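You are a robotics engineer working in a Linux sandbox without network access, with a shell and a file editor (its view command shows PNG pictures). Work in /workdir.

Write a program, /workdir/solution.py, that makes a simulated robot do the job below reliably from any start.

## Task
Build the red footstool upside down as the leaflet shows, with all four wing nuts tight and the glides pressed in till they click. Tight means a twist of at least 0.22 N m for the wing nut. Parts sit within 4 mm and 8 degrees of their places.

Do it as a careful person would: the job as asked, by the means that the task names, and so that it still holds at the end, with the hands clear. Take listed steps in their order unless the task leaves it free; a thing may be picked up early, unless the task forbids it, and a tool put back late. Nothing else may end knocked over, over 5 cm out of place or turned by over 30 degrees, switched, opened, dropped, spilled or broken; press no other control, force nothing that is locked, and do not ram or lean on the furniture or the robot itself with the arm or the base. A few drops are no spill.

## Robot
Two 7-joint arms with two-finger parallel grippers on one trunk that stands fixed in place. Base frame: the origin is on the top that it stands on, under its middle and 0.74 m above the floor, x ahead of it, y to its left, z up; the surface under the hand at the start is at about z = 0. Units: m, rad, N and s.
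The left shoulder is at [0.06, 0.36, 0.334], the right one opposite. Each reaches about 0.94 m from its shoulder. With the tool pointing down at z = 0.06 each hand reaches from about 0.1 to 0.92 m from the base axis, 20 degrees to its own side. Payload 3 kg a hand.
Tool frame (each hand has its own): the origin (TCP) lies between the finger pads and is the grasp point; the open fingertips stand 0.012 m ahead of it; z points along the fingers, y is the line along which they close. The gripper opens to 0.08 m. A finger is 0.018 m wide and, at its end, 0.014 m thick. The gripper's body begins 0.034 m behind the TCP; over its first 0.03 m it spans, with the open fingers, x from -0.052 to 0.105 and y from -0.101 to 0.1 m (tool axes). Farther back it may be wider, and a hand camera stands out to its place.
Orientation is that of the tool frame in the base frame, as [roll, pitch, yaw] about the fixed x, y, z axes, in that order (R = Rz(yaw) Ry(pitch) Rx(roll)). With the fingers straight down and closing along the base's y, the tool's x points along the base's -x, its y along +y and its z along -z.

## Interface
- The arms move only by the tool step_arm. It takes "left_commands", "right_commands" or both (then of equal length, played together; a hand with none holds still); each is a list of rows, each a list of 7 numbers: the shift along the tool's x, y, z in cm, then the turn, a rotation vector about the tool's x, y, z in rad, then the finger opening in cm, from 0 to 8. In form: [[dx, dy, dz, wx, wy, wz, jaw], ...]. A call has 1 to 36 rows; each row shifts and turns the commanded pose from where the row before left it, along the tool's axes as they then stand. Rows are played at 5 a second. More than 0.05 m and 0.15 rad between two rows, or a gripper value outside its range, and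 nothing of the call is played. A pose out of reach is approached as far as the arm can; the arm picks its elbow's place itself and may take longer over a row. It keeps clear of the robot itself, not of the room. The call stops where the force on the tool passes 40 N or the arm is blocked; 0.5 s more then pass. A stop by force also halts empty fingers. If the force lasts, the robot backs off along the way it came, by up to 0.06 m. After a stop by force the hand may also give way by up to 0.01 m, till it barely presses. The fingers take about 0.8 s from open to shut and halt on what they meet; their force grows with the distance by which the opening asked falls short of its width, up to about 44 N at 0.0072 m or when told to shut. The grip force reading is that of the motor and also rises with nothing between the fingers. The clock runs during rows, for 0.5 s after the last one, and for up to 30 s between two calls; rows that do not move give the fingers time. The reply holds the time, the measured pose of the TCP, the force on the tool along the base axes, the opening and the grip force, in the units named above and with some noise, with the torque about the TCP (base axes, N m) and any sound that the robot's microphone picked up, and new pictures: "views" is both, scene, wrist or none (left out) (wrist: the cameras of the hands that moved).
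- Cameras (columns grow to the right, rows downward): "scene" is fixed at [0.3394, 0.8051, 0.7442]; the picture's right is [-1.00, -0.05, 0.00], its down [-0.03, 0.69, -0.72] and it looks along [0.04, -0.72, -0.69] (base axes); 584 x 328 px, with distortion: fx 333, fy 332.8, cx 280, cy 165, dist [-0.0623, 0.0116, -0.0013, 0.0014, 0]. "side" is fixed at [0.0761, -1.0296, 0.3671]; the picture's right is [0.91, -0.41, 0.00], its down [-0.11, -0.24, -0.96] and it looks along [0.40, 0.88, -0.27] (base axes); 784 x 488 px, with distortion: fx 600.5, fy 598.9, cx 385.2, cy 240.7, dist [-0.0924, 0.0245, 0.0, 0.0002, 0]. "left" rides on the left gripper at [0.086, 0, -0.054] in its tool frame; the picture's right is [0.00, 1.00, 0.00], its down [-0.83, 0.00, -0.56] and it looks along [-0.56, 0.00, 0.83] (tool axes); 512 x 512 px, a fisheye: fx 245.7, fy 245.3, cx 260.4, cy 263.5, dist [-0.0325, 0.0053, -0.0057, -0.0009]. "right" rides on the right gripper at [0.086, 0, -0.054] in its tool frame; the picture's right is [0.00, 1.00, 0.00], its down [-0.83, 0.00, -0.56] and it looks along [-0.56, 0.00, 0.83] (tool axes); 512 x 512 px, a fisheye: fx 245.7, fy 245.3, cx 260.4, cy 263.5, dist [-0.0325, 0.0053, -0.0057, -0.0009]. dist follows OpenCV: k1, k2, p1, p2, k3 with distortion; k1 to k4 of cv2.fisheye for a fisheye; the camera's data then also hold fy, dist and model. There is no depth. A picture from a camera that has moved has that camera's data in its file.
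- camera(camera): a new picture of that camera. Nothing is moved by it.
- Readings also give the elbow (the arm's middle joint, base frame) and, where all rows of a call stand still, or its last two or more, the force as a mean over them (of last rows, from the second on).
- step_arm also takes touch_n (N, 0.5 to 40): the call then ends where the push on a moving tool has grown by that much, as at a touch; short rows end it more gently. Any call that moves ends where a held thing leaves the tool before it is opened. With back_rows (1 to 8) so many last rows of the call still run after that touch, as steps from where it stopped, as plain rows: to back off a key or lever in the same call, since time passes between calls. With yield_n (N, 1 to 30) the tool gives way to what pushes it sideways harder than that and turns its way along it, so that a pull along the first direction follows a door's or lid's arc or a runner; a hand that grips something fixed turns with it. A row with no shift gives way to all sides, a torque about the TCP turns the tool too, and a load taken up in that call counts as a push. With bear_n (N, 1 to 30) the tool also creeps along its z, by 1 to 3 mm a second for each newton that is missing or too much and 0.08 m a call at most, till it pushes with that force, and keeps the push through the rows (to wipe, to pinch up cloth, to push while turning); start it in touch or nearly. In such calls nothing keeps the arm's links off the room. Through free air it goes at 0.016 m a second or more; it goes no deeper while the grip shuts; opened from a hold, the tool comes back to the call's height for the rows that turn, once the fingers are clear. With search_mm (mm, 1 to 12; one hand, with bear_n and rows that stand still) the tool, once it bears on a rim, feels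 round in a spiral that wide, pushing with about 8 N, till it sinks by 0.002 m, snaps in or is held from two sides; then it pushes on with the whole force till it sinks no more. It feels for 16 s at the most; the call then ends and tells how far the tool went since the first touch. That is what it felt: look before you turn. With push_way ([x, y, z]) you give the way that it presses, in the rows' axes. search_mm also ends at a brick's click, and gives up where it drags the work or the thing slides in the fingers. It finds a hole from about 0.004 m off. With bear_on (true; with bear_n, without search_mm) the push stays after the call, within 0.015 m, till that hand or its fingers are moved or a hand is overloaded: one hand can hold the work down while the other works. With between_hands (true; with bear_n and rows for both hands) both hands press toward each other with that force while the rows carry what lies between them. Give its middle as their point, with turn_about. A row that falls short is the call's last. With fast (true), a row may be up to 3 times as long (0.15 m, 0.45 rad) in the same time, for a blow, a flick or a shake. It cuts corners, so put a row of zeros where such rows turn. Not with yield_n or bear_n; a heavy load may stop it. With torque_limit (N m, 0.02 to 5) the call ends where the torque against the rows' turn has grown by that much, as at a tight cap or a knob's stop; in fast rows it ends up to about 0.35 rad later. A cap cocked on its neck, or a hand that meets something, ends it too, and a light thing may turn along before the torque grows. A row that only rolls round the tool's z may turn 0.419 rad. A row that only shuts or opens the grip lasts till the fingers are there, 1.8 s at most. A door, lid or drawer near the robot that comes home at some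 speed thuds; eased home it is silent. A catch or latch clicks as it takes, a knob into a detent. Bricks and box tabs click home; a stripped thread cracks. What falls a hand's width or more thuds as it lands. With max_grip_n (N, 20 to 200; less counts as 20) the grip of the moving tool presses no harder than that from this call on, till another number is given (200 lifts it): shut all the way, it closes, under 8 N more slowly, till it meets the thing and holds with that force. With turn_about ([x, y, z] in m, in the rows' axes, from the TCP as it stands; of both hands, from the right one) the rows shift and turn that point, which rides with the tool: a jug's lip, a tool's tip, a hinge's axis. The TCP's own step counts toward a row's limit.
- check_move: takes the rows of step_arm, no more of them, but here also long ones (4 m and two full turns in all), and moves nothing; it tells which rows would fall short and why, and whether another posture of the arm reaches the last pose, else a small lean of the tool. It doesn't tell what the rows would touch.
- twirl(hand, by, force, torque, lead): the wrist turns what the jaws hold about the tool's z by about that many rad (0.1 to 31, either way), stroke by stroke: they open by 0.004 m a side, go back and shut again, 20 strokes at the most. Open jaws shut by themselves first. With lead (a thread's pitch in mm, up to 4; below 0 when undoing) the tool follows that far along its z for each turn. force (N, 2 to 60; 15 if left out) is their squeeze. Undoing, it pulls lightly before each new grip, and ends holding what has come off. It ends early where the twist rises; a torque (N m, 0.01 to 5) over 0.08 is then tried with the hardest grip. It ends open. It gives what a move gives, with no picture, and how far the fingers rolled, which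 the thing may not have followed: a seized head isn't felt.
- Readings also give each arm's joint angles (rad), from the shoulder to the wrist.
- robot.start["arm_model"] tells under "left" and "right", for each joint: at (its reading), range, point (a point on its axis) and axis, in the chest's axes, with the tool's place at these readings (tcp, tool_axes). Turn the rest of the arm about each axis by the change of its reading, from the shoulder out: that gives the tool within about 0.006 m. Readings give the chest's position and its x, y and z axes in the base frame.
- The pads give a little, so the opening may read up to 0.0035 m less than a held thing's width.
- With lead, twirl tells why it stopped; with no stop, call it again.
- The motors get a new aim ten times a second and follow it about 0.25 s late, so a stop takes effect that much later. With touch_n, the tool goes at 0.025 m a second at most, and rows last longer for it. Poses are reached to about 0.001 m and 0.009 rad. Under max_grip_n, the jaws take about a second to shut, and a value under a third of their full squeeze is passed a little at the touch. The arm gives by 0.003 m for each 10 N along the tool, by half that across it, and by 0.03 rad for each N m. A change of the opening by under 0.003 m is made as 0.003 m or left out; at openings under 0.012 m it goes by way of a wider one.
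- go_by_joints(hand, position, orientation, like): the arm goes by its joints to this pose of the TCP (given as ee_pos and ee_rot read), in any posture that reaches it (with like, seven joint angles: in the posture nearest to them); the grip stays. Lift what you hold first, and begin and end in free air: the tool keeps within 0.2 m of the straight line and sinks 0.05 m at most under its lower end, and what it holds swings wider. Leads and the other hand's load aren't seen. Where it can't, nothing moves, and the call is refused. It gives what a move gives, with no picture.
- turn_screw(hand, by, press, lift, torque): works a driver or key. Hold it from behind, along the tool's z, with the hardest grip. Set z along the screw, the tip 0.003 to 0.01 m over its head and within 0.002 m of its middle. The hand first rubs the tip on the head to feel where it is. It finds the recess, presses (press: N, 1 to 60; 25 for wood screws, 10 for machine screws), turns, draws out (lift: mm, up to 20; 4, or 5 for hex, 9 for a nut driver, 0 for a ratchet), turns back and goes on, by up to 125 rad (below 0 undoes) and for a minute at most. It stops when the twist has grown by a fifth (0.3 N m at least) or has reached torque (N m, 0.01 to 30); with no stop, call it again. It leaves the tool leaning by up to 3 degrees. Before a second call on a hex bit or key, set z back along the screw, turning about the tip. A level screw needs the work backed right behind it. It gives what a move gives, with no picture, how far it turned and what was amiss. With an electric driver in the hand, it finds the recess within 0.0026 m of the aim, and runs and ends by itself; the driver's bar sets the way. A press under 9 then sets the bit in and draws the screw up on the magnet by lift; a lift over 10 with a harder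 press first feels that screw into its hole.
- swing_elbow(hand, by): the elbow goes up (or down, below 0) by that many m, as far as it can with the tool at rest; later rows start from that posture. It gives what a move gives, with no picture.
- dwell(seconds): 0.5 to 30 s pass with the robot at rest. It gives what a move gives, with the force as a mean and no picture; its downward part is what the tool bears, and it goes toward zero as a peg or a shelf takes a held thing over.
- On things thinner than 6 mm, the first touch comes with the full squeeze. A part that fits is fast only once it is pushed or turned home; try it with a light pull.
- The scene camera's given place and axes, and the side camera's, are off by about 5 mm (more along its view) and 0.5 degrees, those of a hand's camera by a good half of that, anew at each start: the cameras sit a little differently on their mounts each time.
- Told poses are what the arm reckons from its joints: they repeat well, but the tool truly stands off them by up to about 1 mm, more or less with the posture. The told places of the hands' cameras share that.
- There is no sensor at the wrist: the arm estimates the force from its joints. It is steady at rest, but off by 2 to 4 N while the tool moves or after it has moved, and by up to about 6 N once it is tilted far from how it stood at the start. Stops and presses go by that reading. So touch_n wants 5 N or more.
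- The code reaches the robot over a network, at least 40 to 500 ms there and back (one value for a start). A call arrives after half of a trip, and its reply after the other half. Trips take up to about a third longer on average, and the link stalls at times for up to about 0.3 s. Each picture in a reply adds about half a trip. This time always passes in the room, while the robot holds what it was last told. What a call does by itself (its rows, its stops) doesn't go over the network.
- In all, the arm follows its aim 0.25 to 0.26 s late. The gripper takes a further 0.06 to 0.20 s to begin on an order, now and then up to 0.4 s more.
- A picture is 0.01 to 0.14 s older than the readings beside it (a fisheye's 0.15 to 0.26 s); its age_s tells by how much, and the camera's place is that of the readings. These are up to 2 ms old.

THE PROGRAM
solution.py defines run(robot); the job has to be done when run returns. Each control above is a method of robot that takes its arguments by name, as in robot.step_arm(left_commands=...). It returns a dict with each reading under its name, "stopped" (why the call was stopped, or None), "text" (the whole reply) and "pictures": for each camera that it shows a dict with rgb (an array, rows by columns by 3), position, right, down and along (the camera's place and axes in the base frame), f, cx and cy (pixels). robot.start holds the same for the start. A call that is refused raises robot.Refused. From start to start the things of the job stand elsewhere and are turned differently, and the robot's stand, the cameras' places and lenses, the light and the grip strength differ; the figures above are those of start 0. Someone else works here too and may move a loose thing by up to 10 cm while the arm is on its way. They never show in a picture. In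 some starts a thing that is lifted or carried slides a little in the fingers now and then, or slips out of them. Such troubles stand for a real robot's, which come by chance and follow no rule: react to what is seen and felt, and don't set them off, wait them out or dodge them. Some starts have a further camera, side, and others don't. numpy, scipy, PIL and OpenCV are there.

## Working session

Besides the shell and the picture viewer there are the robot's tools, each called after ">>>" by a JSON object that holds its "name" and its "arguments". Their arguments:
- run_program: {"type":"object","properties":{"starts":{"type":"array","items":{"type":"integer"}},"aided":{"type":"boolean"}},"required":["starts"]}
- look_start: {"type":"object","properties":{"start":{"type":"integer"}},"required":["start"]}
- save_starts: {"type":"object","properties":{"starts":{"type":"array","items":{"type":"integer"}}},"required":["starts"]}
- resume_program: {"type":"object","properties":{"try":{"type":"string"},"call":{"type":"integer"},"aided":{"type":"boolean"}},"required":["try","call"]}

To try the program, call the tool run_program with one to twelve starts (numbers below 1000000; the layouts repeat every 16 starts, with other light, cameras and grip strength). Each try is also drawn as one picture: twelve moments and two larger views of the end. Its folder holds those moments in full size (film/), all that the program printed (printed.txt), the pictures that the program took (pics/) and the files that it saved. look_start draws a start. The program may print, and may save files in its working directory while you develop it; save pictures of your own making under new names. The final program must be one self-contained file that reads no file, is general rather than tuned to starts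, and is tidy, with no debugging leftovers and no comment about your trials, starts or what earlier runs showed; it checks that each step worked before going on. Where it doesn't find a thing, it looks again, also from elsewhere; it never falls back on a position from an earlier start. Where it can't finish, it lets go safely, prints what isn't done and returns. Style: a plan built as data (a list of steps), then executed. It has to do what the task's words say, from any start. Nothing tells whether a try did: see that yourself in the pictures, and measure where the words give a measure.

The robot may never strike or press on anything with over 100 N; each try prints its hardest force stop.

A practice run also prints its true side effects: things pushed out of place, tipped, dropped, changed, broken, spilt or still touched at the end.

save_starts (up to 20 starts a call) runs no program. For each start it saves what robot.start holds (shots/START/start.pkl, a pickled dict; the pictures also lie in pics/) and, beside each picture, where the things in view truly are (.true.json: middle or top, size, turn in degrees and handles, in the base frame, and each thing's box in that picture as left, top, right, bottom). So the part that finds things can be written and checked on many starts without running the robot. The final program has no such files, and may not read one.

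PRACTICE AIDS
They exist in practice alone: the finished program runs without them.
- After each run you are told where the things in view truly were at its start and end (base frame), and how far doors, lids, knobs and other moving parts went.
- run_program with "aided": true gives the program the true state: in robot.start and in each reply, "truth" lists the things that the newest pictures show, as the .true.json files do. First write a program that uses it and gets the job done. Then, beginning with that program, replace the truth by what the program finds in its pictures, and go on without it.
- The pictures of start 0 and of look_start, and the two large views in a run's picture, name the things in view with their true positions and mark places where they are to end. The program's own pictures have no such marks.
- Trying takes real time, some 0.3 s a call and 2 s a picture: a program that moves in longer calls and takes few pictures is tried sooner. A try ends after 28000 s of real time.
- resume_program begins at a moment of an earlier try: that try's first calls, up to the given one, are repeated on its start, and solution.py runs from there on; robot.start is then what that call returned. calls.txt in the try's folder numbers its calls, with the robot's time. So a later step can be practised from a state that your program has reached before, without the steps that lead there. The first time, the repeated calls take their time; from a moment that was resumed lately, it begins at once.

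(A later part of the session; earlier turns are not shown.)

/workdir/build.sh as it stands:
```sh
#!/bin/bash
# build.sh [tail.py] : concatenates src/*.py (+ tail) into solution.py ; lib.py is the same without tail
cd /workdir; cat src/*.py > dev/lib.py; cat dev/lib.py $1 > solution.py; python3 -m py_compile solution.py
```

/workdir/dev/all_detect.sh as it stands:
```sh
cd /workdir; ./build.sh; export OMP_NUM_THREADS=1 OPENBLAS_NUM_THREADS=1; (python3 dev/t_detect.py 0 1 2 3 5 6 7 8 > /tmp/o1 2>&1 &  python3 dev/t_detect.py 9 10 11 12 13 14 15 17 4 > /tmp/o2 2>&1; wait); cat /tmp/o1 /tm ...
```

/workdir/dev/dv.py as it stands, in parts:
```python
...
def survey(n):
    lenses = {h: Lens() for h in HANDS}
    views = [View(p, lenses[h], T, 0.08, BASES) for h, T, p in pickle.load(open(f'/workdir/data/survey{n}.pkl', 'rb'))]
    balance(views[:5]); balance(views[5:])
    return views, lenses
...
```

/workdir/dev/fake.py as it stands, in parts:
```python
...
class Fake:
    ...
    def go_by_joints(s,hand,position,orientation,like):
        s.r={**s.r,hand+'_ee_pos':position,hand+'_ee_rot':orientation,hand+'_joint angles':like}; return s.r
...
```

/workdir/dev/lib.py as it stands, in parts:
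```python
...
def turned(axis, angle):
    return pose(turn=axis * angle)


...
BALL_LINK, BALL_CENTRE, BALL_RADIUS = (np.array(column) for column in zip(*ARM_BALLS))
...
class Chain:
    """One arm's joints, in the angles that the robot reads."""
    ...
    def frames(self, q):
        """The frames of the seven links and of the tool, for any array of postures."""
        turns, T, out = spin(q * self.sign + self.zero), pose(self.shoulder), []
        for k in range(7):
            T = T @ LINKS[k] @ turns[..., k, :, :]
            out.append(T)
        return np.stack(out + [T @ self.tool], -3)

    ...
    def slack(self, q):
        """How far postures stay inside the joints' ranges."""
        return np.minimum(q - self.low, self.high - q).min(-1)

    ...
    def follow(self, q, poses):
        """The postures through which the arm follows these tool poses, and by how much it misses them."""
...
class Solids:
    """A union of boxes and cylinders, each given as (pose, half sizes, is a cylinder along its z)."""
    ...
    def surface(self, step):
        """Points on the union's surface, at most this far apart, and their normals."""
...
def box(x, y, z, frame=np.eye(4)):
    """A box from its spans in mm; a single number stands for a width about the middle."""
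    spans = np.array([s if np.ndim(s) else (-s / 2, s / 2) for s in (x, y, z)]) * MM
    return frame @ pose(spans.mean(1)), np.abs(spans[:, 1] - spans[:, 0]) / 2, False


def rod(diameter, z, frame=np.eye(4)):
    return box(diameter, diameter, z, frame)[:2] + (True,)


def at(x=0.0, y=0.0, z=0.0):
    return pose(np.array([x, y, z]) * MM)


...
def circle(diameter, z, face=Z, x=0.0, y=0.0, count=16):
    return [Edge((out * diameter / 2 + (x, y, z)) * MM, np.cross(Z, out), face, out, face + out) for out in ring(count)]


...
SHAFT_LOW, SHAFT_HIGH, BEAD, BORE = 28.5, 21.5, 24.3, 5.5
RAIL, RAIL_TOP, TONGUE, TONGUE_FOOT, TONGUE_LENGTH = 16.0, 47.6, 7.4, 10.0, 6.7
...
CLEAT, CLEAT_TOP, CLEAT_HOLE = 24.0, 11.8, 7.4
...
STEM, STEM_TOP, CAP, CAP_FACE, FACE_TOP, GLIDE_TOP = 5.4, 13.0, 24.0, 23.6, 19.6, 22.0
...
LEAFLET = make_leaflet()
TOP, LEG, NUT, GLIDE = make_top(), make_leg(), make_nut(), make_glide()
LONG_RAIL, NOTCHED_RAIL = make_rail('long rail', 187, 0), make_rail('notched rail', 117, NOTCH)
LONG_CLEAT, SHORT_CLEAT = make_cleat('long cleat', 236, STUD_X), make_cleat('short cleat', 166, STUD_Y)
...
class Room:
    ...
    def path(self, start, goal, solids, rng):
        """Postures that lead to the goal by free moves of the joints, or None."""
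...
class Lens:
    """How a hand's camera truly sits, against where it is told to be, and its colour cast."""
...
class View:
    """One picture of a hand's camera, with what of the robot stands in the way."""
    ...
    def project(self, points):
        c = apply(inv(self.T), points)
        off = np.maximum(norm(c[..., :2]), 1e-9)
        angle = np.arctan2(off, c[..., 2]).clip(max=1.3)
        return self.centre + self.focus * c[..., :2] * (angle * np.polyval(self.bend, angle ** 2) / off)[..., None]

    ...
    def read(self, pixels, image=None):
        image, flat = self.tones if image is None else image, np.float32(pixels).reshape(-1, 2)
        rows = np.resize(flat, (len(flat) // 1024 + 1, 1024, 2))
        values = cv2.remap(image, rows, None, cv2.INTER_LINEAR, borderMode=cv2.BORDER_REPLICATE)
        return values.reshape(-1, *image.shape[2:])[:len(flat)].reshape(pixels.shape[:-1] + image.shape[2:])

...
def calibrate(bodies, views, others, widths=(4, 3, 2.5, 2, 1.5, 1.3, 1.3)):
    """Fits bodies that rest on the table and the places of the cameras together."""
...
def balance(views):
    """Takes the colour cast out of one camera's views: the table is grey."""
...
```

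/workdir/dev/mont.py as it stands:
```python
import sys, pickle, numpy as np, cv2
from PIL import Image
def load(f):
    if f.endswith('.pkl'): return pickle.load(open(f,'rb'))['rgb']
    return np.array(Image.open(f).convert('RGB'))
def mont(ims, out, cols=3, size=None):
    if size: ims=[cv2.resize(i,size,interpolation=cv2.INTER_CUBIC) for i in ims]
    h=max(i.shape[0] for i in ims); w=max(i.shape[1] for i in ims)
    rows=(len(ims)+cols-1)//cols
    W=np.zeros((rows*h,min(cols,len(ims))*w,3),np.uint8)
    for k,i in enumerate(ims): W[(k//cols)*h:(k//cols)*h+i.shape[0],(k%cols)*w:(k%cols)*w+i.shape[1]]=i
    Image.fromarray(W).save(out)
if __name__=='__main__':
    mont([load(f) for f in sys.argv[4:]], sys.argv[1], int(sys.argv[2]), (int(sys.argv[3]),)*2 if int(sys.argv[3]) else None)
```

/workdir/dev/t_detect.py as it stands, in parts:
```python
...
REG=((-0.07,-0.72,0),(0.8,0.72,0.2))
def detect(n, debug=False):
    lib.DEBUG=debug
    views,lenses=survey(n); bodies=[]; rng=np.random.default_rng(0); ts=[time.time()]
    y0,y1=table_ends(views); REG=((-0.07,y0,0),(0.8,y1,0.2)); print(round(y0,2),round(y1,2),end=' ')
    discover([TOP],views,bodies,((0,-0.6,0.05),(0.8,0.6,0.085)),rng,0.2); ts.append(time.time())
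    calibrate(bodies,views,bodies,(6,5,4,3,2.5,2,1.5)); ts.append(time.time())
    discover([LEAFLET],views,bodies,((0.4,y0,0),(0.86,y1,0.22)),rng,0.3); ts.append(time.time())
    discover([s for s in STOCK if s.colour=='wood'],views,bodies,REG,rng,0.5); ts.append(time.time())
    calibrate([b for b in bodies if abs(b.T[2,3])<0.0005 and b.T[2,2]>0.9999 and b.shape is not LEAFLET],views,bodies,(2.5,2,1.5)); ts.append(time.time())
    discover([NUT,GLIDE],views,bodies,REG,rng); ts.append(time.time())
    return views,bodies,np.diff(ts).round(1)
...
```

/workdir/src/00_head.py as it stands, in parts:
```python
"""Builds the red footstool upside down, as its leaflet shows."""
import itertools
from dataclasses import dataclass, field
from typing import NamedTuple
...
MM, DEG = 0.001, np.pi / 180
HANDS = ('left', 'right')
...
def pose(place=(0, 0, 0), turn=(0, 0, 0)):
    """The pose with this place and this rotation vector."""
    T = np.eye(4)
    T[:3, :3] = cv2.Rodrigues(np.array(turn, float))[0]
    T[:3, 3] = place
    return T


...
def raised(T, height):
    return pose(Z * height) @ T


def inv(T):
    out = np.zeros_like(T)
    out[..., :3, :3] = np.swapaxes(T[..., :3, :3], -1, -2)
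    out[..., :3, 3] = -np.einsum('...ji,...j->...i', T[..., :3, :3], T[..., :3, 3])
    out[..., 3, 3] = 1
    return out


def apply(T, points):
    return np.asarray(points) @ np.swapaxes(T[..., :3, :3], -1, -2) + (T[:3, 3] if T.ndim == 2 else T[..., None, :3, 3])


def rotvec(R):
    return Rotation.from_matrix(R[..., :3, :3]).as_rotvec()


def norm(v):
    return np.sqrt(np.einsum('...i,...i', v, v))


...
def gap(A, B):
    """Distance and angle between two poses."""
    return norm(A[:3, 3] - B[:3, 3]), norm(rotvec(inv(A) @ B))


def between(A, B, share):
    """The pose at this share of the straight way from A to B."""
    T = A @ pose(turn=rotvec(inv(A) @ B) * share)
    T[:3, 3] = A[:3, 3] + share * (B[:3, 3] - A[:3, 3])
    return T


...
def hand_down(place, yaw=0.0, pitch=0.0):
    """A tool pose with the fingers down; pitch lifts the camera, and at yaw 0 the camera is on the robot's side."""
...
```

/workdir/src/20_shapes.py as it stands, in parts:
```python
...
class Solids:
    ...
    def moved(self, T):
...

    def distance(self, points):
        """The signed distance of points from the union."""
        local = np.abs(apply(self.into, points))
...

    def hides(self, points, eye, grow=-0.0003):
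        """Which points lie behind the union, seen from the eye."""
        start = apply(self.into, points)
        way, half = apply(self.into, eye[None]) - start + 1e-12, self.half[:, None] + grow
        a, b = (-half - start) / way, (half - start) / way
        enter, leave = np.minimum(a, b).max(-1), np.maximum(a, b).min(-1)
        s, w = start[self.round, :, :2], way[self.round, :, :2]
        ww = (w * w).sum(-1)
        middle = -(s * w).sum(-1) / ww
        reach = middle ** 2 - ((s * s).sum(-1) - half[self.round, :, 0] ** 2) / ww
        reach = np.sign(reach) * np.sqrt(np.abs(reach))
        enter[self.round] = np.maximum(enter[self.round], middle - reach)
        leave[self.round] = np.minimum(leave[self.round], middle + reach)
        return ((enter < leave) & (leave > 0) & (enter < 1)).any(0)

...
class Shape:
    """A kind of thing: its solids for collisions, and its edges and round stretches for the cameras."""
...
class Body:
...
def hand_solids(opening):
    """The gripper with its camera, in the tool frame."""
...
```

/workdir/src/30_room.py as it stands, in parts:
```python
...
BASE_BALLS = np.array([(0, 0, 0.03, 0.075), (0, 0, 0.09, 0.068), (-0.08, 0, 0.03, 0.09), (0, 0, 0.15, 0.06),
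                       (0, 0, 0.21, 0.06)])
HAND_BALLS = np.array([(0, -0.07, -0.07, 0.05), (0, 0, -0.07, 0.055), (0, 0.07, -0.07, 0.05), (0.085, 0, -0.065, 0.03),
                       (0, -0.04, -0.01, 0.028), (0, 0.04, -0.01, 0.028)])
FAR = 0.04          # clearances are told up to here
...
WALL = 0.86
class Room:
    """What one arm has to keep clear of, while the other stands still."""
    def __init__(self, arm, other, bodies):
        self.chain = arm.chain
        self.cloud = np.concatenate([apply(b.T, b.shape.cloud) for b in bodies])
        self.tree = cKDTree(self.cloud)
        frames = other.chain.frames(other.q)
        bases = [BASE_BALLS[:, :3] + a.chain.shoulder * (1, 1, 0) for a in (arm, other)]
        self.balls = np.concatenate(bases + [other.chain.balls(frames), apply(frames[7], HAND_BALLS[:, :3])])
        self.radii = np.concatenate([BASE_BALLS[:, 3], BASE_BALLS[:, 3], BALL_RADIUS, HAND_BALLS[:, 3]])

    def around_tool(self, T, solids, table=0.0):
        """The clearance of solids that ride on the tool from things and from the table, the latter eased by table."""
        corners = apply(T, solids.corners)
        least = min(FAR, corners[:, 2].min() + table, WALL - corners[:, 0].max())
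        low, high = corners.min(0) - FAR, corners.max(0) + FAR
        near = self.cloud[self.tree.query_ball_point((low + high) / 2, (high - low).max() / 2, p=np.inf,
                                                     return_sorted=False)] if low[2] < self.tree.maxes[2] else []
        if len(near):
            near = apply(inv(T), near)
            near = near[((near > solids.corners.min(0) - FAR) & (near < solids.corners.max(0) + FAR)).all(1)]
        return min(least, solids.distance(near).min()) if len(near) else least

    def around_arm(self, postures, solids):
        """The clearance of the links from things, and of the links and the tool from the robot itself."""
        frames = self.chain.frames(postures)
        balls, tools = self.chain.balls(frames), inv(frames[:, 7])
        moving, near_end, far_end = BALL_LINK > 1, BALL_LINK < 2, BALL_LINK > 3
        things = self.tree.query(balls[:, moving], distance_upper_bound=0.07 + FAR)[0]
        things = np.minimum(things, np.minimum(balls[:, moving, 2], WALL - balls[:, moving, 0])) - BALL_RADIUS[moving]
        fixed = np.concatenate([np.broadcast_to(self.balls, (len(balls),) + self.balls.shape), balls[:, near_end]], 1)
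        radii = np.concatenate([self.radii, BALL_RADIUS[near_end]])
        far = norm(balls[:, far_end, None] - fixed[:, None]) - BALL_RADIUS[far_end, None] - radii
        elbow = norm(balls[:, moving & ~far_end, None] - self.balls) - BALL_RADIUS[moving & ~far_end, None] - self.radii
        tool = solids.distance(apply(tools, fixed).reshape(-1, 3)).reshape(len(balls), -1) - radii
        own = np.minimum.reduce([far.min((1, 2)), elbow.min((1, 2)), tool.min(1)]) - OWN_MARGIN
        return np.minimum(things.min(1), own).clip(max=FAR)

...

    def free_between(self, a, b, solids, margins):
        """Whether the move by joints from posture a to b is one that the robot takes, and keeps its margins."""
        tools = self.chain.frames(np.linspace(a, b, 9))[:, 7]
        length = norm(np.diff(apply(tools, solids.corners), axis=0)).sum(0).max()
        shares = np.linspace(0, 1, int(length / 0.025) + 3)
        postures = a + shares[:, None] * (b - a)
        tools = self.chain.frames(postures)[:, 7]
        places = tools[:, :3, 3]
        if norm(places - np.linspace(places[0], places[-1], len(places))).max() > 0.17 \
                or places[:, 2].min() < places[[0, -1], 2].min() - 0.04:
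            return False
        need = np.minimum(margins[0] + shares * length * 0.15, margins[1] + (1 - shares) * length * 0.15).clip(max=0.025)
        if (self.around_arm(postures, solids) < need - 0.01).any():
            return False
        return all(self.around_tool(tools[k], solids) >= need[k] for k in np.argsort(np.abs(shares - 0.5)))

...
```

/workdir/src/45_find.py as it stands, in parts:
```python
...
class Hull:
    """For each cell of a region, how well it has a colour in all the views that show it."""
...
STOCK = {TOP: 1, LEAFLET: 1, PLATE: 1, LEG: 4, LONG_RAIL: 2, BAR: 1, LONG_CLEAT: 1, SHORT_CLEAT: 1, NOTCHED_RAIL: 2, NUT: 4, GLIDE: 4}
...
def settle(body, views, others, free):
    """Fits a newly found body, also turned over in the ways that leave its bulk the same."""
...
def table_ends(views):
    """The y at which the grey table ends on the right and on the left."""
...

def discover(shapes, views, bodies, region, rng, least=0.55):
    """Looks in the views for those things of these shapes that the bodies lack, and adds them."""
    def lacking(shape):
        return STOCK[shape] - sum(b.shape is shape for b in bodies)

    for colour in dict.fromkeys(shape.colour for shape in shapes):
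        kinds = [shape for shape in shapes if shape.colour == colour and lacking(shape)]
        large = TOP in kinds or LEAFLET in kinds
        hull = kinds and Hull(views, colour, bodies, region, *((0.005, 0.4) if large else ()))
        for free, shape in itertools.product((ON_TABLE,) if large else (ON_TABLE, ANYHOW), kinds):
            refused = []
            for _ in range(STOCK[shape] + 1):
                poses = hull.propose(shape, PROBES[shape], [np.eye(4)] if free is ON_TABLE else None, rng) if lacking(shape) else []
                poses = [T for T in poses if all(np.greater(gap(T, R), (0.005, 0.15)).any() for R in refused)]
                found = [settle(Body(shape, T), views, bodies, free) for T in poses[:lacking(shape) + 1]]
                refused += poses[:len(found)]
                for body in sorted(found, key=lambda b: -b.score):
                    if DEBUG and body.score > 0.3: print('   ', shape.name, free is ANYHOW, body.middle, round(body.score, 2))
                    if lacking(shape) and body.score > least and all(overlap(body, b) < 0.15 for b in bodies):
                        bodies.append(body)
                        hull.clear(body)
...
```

```bash
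cd /workdir
cat > /tmp/a.py <<'E'
import sys; sys.path.insert(0,'/workdir/dev')
from dv import *
ST=Solids([rod(104,(0,62),at(-22,0)), box((-70,62),64,(50,125)), box(56,50,(0,900),at(-22,0,110)@turned(Y,-0.25))])
P,_=ST.surface(0.012)
ims=[]
for n,k in ((4,2),(4,7),(15,2),(15,1),(2,7),(9,5),(9,3),(12,8)):
    v=survey(n)[0][k]; im=cv2.resize(v.rgb,None,fx=2,fy=2)
    for p in v.project(P)*2: cv2.circle(im,(int(p[0]),int(p[1])),1,(0,255,255),-1)
    c=(v.project(np.array((0,0,0.08)))*2).astype(int).clip(240,1024-240); ims.append(im[c[1]-240:c[1]+240,c[0]-240:c[0]+240])
mont(ims,'/workdir/pics/tmp.png',4)
E
python3 /tmp/a.py
```

```text
(no output)
```

View /workdir/pics/tmp.png

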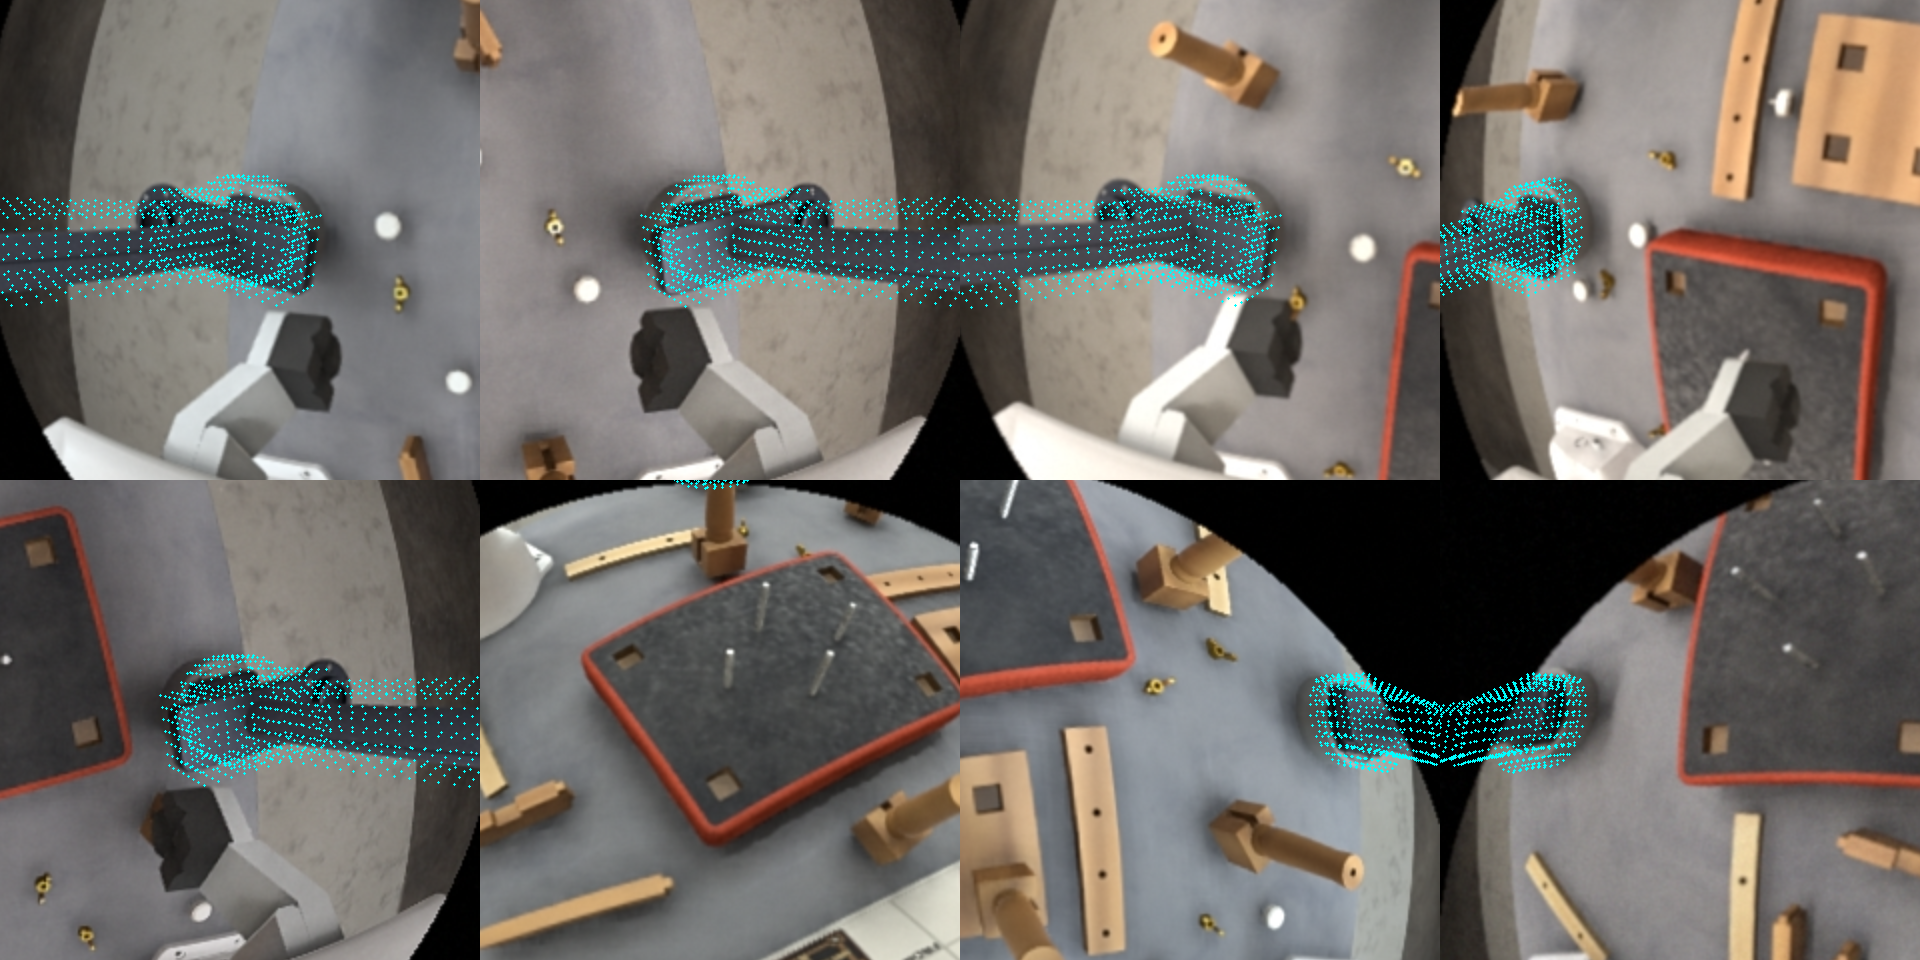

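```bash
cd /workdir && python3 - <<'E'
s=open('src/30_room.py').read()
s=s.replace('''        self.tree = cKDTree(self.cloud)
''','''        self.owners = np.concatenate([np.full(len(b.shape.cloud), id(b)) for b in bodies])
        self.tree = cKDTree(self.cloud, balanced_tree=False)
''')
a=s.index('    def around_tool'); b=s.index('    def around_arm')
s=s[:a]+'''    def around_tool(self, T, solids, but=None, table=0.0):
        """The clearance of solids that ride on the tool from all things but one, and from the table, eased by table."""
        corners = apply(T, solids.corners)
        least = min(FAR, corners[:, 2].min() + table, WALL - corners[:, 0].max())
        low, high = corners.min(0) - FAR, corners.max(0) + FAR
        near = np.flatnonzero(self.cloud[:, 2] > low[2])
        near = near[((self.cloud[near] > low) & (self.cloud[near] < high)).all(1) & (self.owners[near] != id(but))]
        return min(least, solids.nearest(apply(inv(T), self.cloud[near])))

'''+s[b:]
s=s.replace('''    def free_between(''','''    def column(self, T, high, solids, but, near, margin):
        """The best posture from which the tool goes straight down by high to T, with its cost, or None."""
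        postures = self.chain.postures(T, 48)
        postures = postures[self.chain.slack(postures) > 0.06]
        least = FAR
        for height in np.linspace(0, high, int(high / 0.02) + 2) if len(postures) else ():
            least = min(least, self.around_tool(raised(T, height), solids, but, table=0.008))
            if least < margin:
                return None
        costs = 0.6 * (1 - self.chain.slack(postures) / 0.5).clip(0) ** 2 + 0.1 * np.abs(postures[:, 2]) + 0.03 * norm(postures - near)
        order = np.argsort(costs)
        order = np.concatenate([order[:12:2], order[12::max(1, len(order) // 10)]])
        if not len(order):
            return None
        way, miss = self.chain.follow(postures[order], [raised(T, h) for h in np.linspace(0, high, 5)])
        good = (miss < 0.001) & (self.chain.slack(way).min(1) > 0.05) & (np.abs(np.diff(way, axis=1)).max((1, 2)) < 0.2 + high)
        if not good.any():
            return None
        way, costs = way[good], costs[order][good]
        room = self.around_arm(way[:, ::2].reshape(-1, 7), solids).reshape(-1, 3).min(1)
        costs += 1.5 * (1 - room / 0.03).clip(0) ** 2 + 0.6 * (1 - self.chain.slack(way).min(1) / 0.3).clip(0) ** 2 + 9 * (room < 0.002)
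        best = costs.argmin()
        return (way[best, -1], costs[best] + 1.5 * max(0, 1 - least / 0.012) ** 2) if room[best] >= 0.002 else None

    def free_between(''')
open('src/30_room.py','w').write(s)
s=open('src/20_shapes.py').read()
s=s.replace('''    def hides(self''','''    def nearest(self, points):
        """The distance of the nearest of these points, if it is within 4 cm."""
        points = points[((points > self.corners.min(0) - 0.04) & (points < self.corners.max(0) + 0.04)).all(1)]
        if len(points) > 400:
            rough = self.distance(points[::7])
            centres = points[::7][np.argsort(rough)[:12]]
            points = points[cKDTree(centres).query(points, distance_upper_bound=0.02)[0] < 1]
        return self.distance(points).min() if len(points) else 0.04

    def hides(self''')
open('src/20_shapes.py','w').write(s)
E
cat > src/50_arm.py <<'E'


# ---------------------------------------------------------------- moving an arm

class Trouble(Exception):
    """Something did not go as planned; the message tells what."""


class Arm:
    """One arm: its readings, what it holds, and its basic moves."""

    def __init__(self, robot, hand):
        self.robot, self.hand, self.chain, self.lens = robot, hand, Chain(robot.start, hand), Lens()
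        self.opening, self.held, self.in_hand = 0.08, None, np.eye(4)
        self.note(robot.start)

    def note(self, reply):
        self.q, self.T = np.array(reply[self.hand + '_joint angles']), pose(reply[self.hand + '_ee_pos'])
        self.T[:3, :3] = Rotation.from_euler('xyz', reply[self.hand + '_ee_rot']).as_matrix()
        self.width, self.force = reply[self.hand + '_gripper_width'], np.array(reply[self.hand + '_contact_force'])
        self.torque = np.array(reply[self.hand + '_ft_torque'])
        if self.held:
            self.held.T = self.T @ self.in_hand
        LOG(self, reply)
        return reply

    @property
    def solids(self):
        hand = hand_solids(max(self.width, self.opening))
        return hand + self.held.shape.solids.moved(self.in_hand) if self.held else hand

    def play(self, poses, **options):
        """Takes the tool through these poses, one for each row; the last reply tells what stopped it."""
        steps = [inv(A) @ B for A, B in zip([self.T] + poses, poses)]
        rows = [[*(step[:3, 3] * 100).tolist(), *rotvec(step).tolist(), self.opening * 100] for step in steps]
        for k in range(0, len(rows), 36):
            wanted = {'views': options.get('views', 'none') if k + 36 >= len(rows) else 'none'}
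            reply = self.note(self.robot.step_arm(**{self.hand + '_commands': rows[k:k + 36], **options, **wanted}))
            if reply['stopped']:
                break
        return reply

    def move(self, goal, speed=0.1, rest=0, **options):
        """Takes the tool straight to the goal, easing in and out, and lets it rest for so many rows."""
        far, angle = gap(self.T, goal)
        count = int(np.ceil(max(far / speed * 5, angle / 0.085, 1)))
        shares = np.arange(1, count + 1) / count
        shares = shares if 'touch_n' in options else (shares + shares ** 2 * (3 - 2 * shares)) / 2
        return self.play([between(self.T, goal, s) for s in shares] + [goal] * rest, **options)

    def glide(self, goal, speed=0.1, rest=0, **options):
        """A move through free air, which has to arrive."""
        reply = self.move(goal, speed, rest, **options)
        if reply['stopped'] or np.greater(gap(self.T, goal), (0.004, 0.03)).any():
            raise Trouble(f"the {self.hand} hand did not arrive ({reply['stopped'] or 'out of reach'})")
        return reply

    def aim(self, goal, speed=0.06):
        """A move through free air that is corrected till it ends as near the goal as the readings tell."""
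        self.glide(goal, speed, 1)
        for _ in range(2):
            if np.greater(gap(self.T, goal), (0.00015, 0.0012)).any():
                self.glide(goal, speed, 1)

    def fingers(self, opening, **options):
        self.opening = float(np.clip(opening, 0, 0.08))
        return self.play([self.T], **options)

    def swing(self, q):
        T = self.chain.frames(q)[7]
        try:
            reply = self.note(self.robot.go_by_joints(hand=self.hand, position=T[:3, 3].tolist(), like=q.tolist(),
                                                      orientation=Rotation.from_matrix(T[:3, :3]).as_euler('xyz').tolist()))
        except self.robot.Refused as refusal:
            raise Trouble(f'a move of the {self.hand} arm was refused ({refusal})')
        if reply['stopped'] or gap(self.T, T)[0] > 0.01:
            raise Trouble(f"the {self.hand} arm did not arrive ({reply['stopped']})")


def LOG(*a): pass
E
cat > src/60_plan.py <<'E'


# ---------------------------------------------------------------- grasps, and the choice of a way to move a part

class Grasp(NamedTuple):
    T: np.ndarray   # the tool's pose in the part's frame
    width: float
    cost: float


def grasps(shape, width, places, yaws, pitches):
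    """Grasps from (x, z, cost) in mm, yaws and pitches in degrees, without those where the hand would touch the part."""
    hand, out = hand_solids((width + 8) * MM), []
    for (x, z, cost), yaw, pitch in itertools.product(places, yaws, pitches):
        T = hand_down((x * MM, 0, z * MM), yaw * DEG, pitch * DEG)
        if shape in (LONG_CLEAT, SHORT_CLEAT, NUT):
            T = raised(T, max(0, 0.001 - apply(T, hand.corners)[:, 2].min()))
        if hand.nearest(apply(inv(T), shape.cloud)) > 0.002:
            out.append(Grasp(T, width * MM, cost + abs(pitch) / 45 + (pitch / 60) ** 2 + 0.2 * (pitch < -25)))
    return out


def both_ways(*values):
    return sorted({s * v for v in values for s in (-1, 1)})


GRASPS = {
    LEG: grasps(LEG, BEAD, [(0, 169, 0)], range(0, 360, 30), both_ways(0, 20, 35, 45, 60))
    + grasps(LEG, 27, [(0, 100, 0.3)], range(0, 360, 30), both_ways(62, 75)),
    LONG_RAIL: grasps(LONG_RAIL, RAIL, [(x, z, abs(x) / 60 + (z > 42) * 0.2) for x in both_ways(0, 15, 22, 28, 35) for z in (40, 46)],
                      (0, 180), both_ways(0, 12, 25)),
    NOTCHED_RAIL: grasps(NOTCHED_RAIL, RAIL, [(x, z, abs(x) / 100 + (z - 42) / 20) for x in both_ways(20, 25, 30, 35) for z in (42, 47, 51)],
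                         (0, 180), (-25, -12, 0, 15, 20, 25, 30, 35)),
    LONG_CLEAT: grasps(LONG_CLEAT, CLEAT, [(x, 12, abs(x) / 60) for x in both_ways(0, 20, 26, 32)], (0, 180), both_ways(0, 12, 25, 40)),
    SHORT_CLEAT: grasps(SHORT_CLEAT, CLEAT, [(x, 12, abs(x) / 60) for x in both_ways(0, 12, 24)], (0, 180), both_ways(0, 12, 25, 40)),
    NUT: grasps(NUT, 13, [(0, 12, 0)], (0, 180), both_ways(0, 12, 25, 40)),
    GLIDE: grasps(GLIDE, CAP, [(0, 20, 0)], range(0, 360, 30), both_ways(0, 15, 30, 45, 60)),
}
SPARE, LET_GO = 0.016, 0.008  # how much wider than a part the fingers are when they take it and when they leave it
HOVER = 0.065                 # a part is looked at from this far above its grasp


@dataclass(eq=False)
class Goal:
    """A pose for a part, the height from which it is lowered there, and how far it may be left to slide by itself."""
    T: np.ndarray
    high: float
    cost: float = 0.0
    slide: float = 0.0
    seat: object = None


@dataclass
class Way:
    cost: float
    arm: Arm
    body: Body
    grasp: Grasp
    goal: Goal
    over_part: np.ndarray
    over_goal: np.ndarray


class Planner:
    """Finds a hand and a grasp that suit both the place where a part is and the one where it is to go."""

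    def __init__(self, rooms, active, barred):
        self.rooms, self.active, self.barred, self.known = rooms, active, barred, {}

    def access(self, arm, body, at_pose, grasp, opening, high, slide=0.0):
        key = arm, id(body) * (at_pose is body.T), at_pose.tobytes(), id(grasp), slide
        if key not in self.known:
            T, hand = raised(at_pose, slide) @ grasp.T, hand_solids(grasp.width + opening)
            found = T[2, 2] < -0.15 and abs(T[2, 1]) < 0.6 and self.rooms[arm].column(T, high - slide, hand, body, arm.q, 0.002)
            part = apply(at_pose, body.shape.cloud)
            clear = found and all(hand.nearest(apply(inv(raised(T, h)), part)) > 0.001 for h in (0.015, 0.035, 0.06))
            self.known[key] = found if clear else None
        return self.known[key]

    def taking(self, arm, body, grasp):
        return (arm, body, id(grasp)) not in self.barred and self.access(arm, body, body.T, grasp, SPARE, HOVER)

    def leaving(self, arm, body, grasp, goal):
        return self.access(arm, body, goal.T, grasp, LET_GO, goal.high, goal.slide)

    def direct(self, bodies, goals, patience=40):
        """The cheapest way to bring one of the bodies to one of the goals with a single grasp, or None."""
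        options, best = [], None
        for arm, body, grasp, goal in itertools.product(self.rooms, bodies, GRASPS[bodies[0].shape], goals):
            ends = [(T @ grasp.T)[:3] for T in (body.T, goal.T)]
            spans = [norm(end[:2, 3] - 0.2 * end[:2, 2] - arm.chain.shoulder[:2]) for end in ends]
            if max(spans) < 0.84 and ends[0][2, 2] < -0.15:
                guess = grasp.cost + goal.cost + 0.4 * (arm is not self.active) + 1.5 * (1 + ends[0][2, 2]) + 0.3 * (1 - body.score)
                options.append((guess + sum(abs(s - 0.45) for s in spans), arm, body, grasp, goal))
        for guess, arm, body, grasp, goal in sorted(options, key=lambda option: option[0]):
            if best and (guess + 0.4 > best.cost or patience < 0):
                break
            asked = len(self.known)
            leaving = self.leaving(arm, body, grasp, goal)
            taking = leaving and self.taking(arm, body, grasp)
            patience -= bool(best) * (len(self.known) - asked)
            if taking and (not best or guess + taking[1] + leaving[1] < best.cost):
                best = Way(guess + taking[1] + leaving[1], arm, body, grasp, goal, taking[0], leaving[0])
        return best
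E
cat > src/70_shop.py <<'E'


# ---------------------------------------------------------------- the workplace: what is known of it, and looking at it

STAND = Shape('stand', None, [rod(116, (0, 62), at(-20)), box((-70, 64), 72, (50, 125)),
                              box(56, 56, (0, 900), at(-22, 0, 110) @ turned(Y, -0.25))], step=0.008)
UNSEEN = Shape('unseen', None, [box((-100, 860), 1700, (230, 232)), box((600, 860), 1100, (300, 302))], step=0.02)
NEXT_TABLE = Shape('next table', None, [box((-50, 800), (50, 400), (60, 62)), box((540, 800), (90, 400), (0, 280))], step=0.015)
SURVEY = [((0.60, 0.36, 0.36), 30, 25), ((0.45, 0.10, 0.34), -80, 20), ((0.22, 0.05, 0.36), -80, 34),
          ((0.44, 0.12, 0.34), 80, 10), ((0.35, 0.54, 0.34), 80, 30)]  # the left hand's place, yaw and pitch
PARKED = np.array([-1.0, -0.3, 0, 1.7, 0, 1.6, -0.5])


class Workplace:
    """The two arms and the things on the table."""

    def __init__(self, robot):
        self.arms, self.rng = [Arm(robot, hand) for hand in HANDS], np.random.default_rng(0)
        self.active, self.bodies, self.built = self.arms[0], [], {}
        self.fixed = [Body(STAND, np.eye(4)), Body(UNSEEN, np.eye(4))]
        self.ends, self.views = (-0.72, 0.72), []

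    @property
    def top(self):
        return next(b for b in self.bodies if b.shape is TOP)

    @property
    def things(self):
        return self.bodies + self.fixed[:1]

    def loose(self, shape):
        return [b for b in self.bodies if b.shape is shape and b not in self.built.values()]

    def other(self, arm):
        return self.arms[1 - self.arms.index(arm)]

    def room(self, arm, parked=False):
        other = copy.copy(self.other(arm))
        other.q = PARKED if parked else other.q
        return Room(arm, other, [b for b in self.bodies if b is not arm.held] + self.fixed)

    def travel(self, arm, q):
        """Brings the arm to a posture, once the other one is out of the way."""
        if np.abs(self.other(arm).q - PARKED).max() > 0.3 and q is not PARKED:
            self.travel(self.other(arm), PARKED)
        self.active = arm
        if np.abs(arm.q - q).max() > 0.01:
            path = self.room(arm).path(arm.q, q, arm.solids, self.rng)
            if not path:
                raise Trouble(f'the {arm.hand} arm finds no free path')
            for station in path:
                arm.swing(station)

    def visit(self, arm, T):
        """Brings the tool to a pose in free air, in the posture that suits it best."""
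        found = self.room(arm, True).column(T, 0, arm.solids, None, arm.q, 0.01)
        if not found:
            raise Trouble(f'the {arm.hand} arm does not reach a place to look from')
        self.travel(arm, found[0])

    def look(self, arm, rest=2):
        reply = arm.play([arm.T] * rest, views='wrist')
        balls = [np.column_stack([a.chain.balls(a.chain.frames(a.q)), BALL_RADIUS])[:-3 if a is arm else None] for a in self.arms]
        balls += [BASE_BALLS + (*a.chain.shoulder[:2], 0, 0) for a in self.arms]
        other = self.other(arm)
        balls.append(np.column_stack([apply(other.T, HAND_BALLS[:, :3]), HAND_BALLS[:, 3]]))
        view = View(reply['pictures'][arm.hand], arm.lens, arm.T, arm.width, np.concatenate(balls))
        self.views = self.views[-11:] + [view]
        return view

    def sweep(self):
        """Views of the whole table, by both hands."""
        views = []
        for arm in sorted(self.arms, key=lambda a: a is not self.active):
            side = 1 if arm.hand == 'left' else -1
            for (x, y, z), yaw, pitch in SURVEY:
                self.visit(arm, hand_down((x, y * side, z), yaw * side * DEG, pitch * DEG))
                views.append(self.look(arm))
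        return views

    def region(self, high=0.2):
        return (-0.07, self.ends[0], 0), (0.8, self.ends[1], high)

    def search(self, shapes, views, region=None, least=0.55):
        discover(shapes, views, self.bodies, self.fixed[:1], region or self.region(), self.rng, least)

    def survey(self):
        """Finds the things on the table, and how the cameras sit on the hands."""
        views = self.sweep()
        for arm in self.arms:
            balance([v for v in views if v.lens is arm.lens])
        self.ends = table_ends(views)
        self.search([TOP], views, ((0, -0.6, 0.05), (0.8, 0.6, 0.085)), 0.2)
        if not self.bodies:
            raise Trouble('the top is not to be seen')
        calibrate(self.bodies, views, self.things, (6, 5, 4, 3, 2.5, 2, 1.5))
        self.search([LEAFLET], views, ((0.4, self.ends[0], 0), (WALL, self.ends[1], 0.22)), 0.3)
        self.search([s for s in STOCK if s.colour == 'wood'], views, least=0.5)
        calibrate([b for b in self.bodies if on_table(b) and b.shape is not LEAFLET], views, self.things, (2.5, 2, 1.5, 1.3))
        self.search([NUT, GLIDE], views)
        self.fixed[1:] = [Body(NEXT_TABLE, pose((0, y, 0))) if y > 0 else Body(NEXT_TABLE, pose((0, y - 0.45, 0))) for y in self.ends]


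def on_table(body):
    return abs(body.T[2, 3]) < 0.001 and body.T[2, 2] > 0.9995
E
python3 - <<'E'
s=open('/workdir/src/45_find.py').read()
s=s.replace("def discover(shapes, views, bodies, region, rng, least=0.55):","def discover(shapes, views, bodies, fixed, region, rng, least):")
s=s.replace("Hull(views, colour, bodies, region","Hull(views, colour, bodies + fixed, region").replace("settle(Body(shape, T), views, bodies, free)","settle(Body(shape, T), views, bodies + fixed, free)")
open('/workdir/src/45_find.py','w').write(s)
s=open('/workdir/src/00_head.py').read()
s=s.replace("import itertools\n","import copy\nimport itertools\n")
open('/workdir/src/00_head.py','w').write(s)
s=open('/workdir/src/70_shop.py').read()
s=s.replace("""NEXT_TABLE = Shape('next table', None, [box((-50, 800), (50, 400), (60, 62)), box((540, 800), (90, 400), (0, 280))], step=0.015)""",
"""NEXT_TABLE = Shape('next table', None, [box((-50, 800), 340, (60, 62)), box((540, 800), 270, (0, 280))], step=0.015)""")
s=s.replace("[Body(NEXT_TABLE, pose((0, y, 0))) if y > 0 else Body(NEXT_TABLE, pose((0, y - 0.45, 0))) for y in self.ends]","[Body(NEXT_TABLE, pose((0, y + 0.22 * np.sign(y), 0))) for y in self.ends]")
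open('/workdir/src/70_shop.py','w').write(s)
s=open('/workdir/dev/t_detect.py').read()
s=s.replace(",views,bodies,(",",views,bodies,[Body(STAND,np.eye(4))],(").replace(",views,bodies,REG,rng)",",views,bodies,REG,rng,0.55)").replace(",views,bodies,REG",",views,bodies,[Body(STAND,np.eye(4))],REG").replace("calibrate(bodies,views,bodies,[Body(STAND,np.eye(4))],","calibrate(bodies,views,bodies,").replace("LEAFLET],views,bodies,[Body(STAND,np.eye(4))],(2.5","LEAFLET],views,bodies,(2.5")
open('/workdir/dev/t_detect.py','w').write(s)
E
bash dev/all_detect.sh | cut -c1-200 | grep -v "\[\] \["
```

```text
-0.9 0.54 1 [0.9 0.3 1.  8.  0.8 3.1] min (0.43, 'top') ['YAW wing nut [0.526, 0.322, 0.01] 5 tilt 0/0'] [(([ 0.6 , -0.01]), 6)]
-0.68 0.53 3 [1.3 0.5 1.3 9.4 0.8 4.4] min (0.43, 'top') ['lack glide 1'] [(([0.61, 0.03]), 5)]
-0.58 0.64 8 [1.  0.4 1.1 9.1 0.9 4. ] min (0.56, 'top') ['YAW turned leg [0.547, 0.437, 0.089] 89 tilt 0/0'] [(([0.62, 0.03]), 3)]
-0.53 0.68 12 [1.4 0.5 1.2 9.6 0.9 2.5] min (0.58, 'top') ['YAW wing nut [0.341, 0.527, 0.01] 4 tilt 0/0'] [(([0.57, 0.09]), 3)]
-0.79 0.44 13 [1.3 0.5 1.4 6.9 1.  3.8] min (0.61, 'wing nut') ['YAW wing nut [0.024, 0.143, 0.01] 6 tilt 0/0'] [(([ 0.58, -0.17]), 5)]
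-0.74 0.49 15 [0.9 0.3 1.  6.  1.1 5.5] min (0.55, 'top') ['MISSING wing nut [0.137, -0.246, 0.01] 0', 'lack wing nut 1', 'lack glide 1'] [(([ 0.57, -0.12]), 1)]
```

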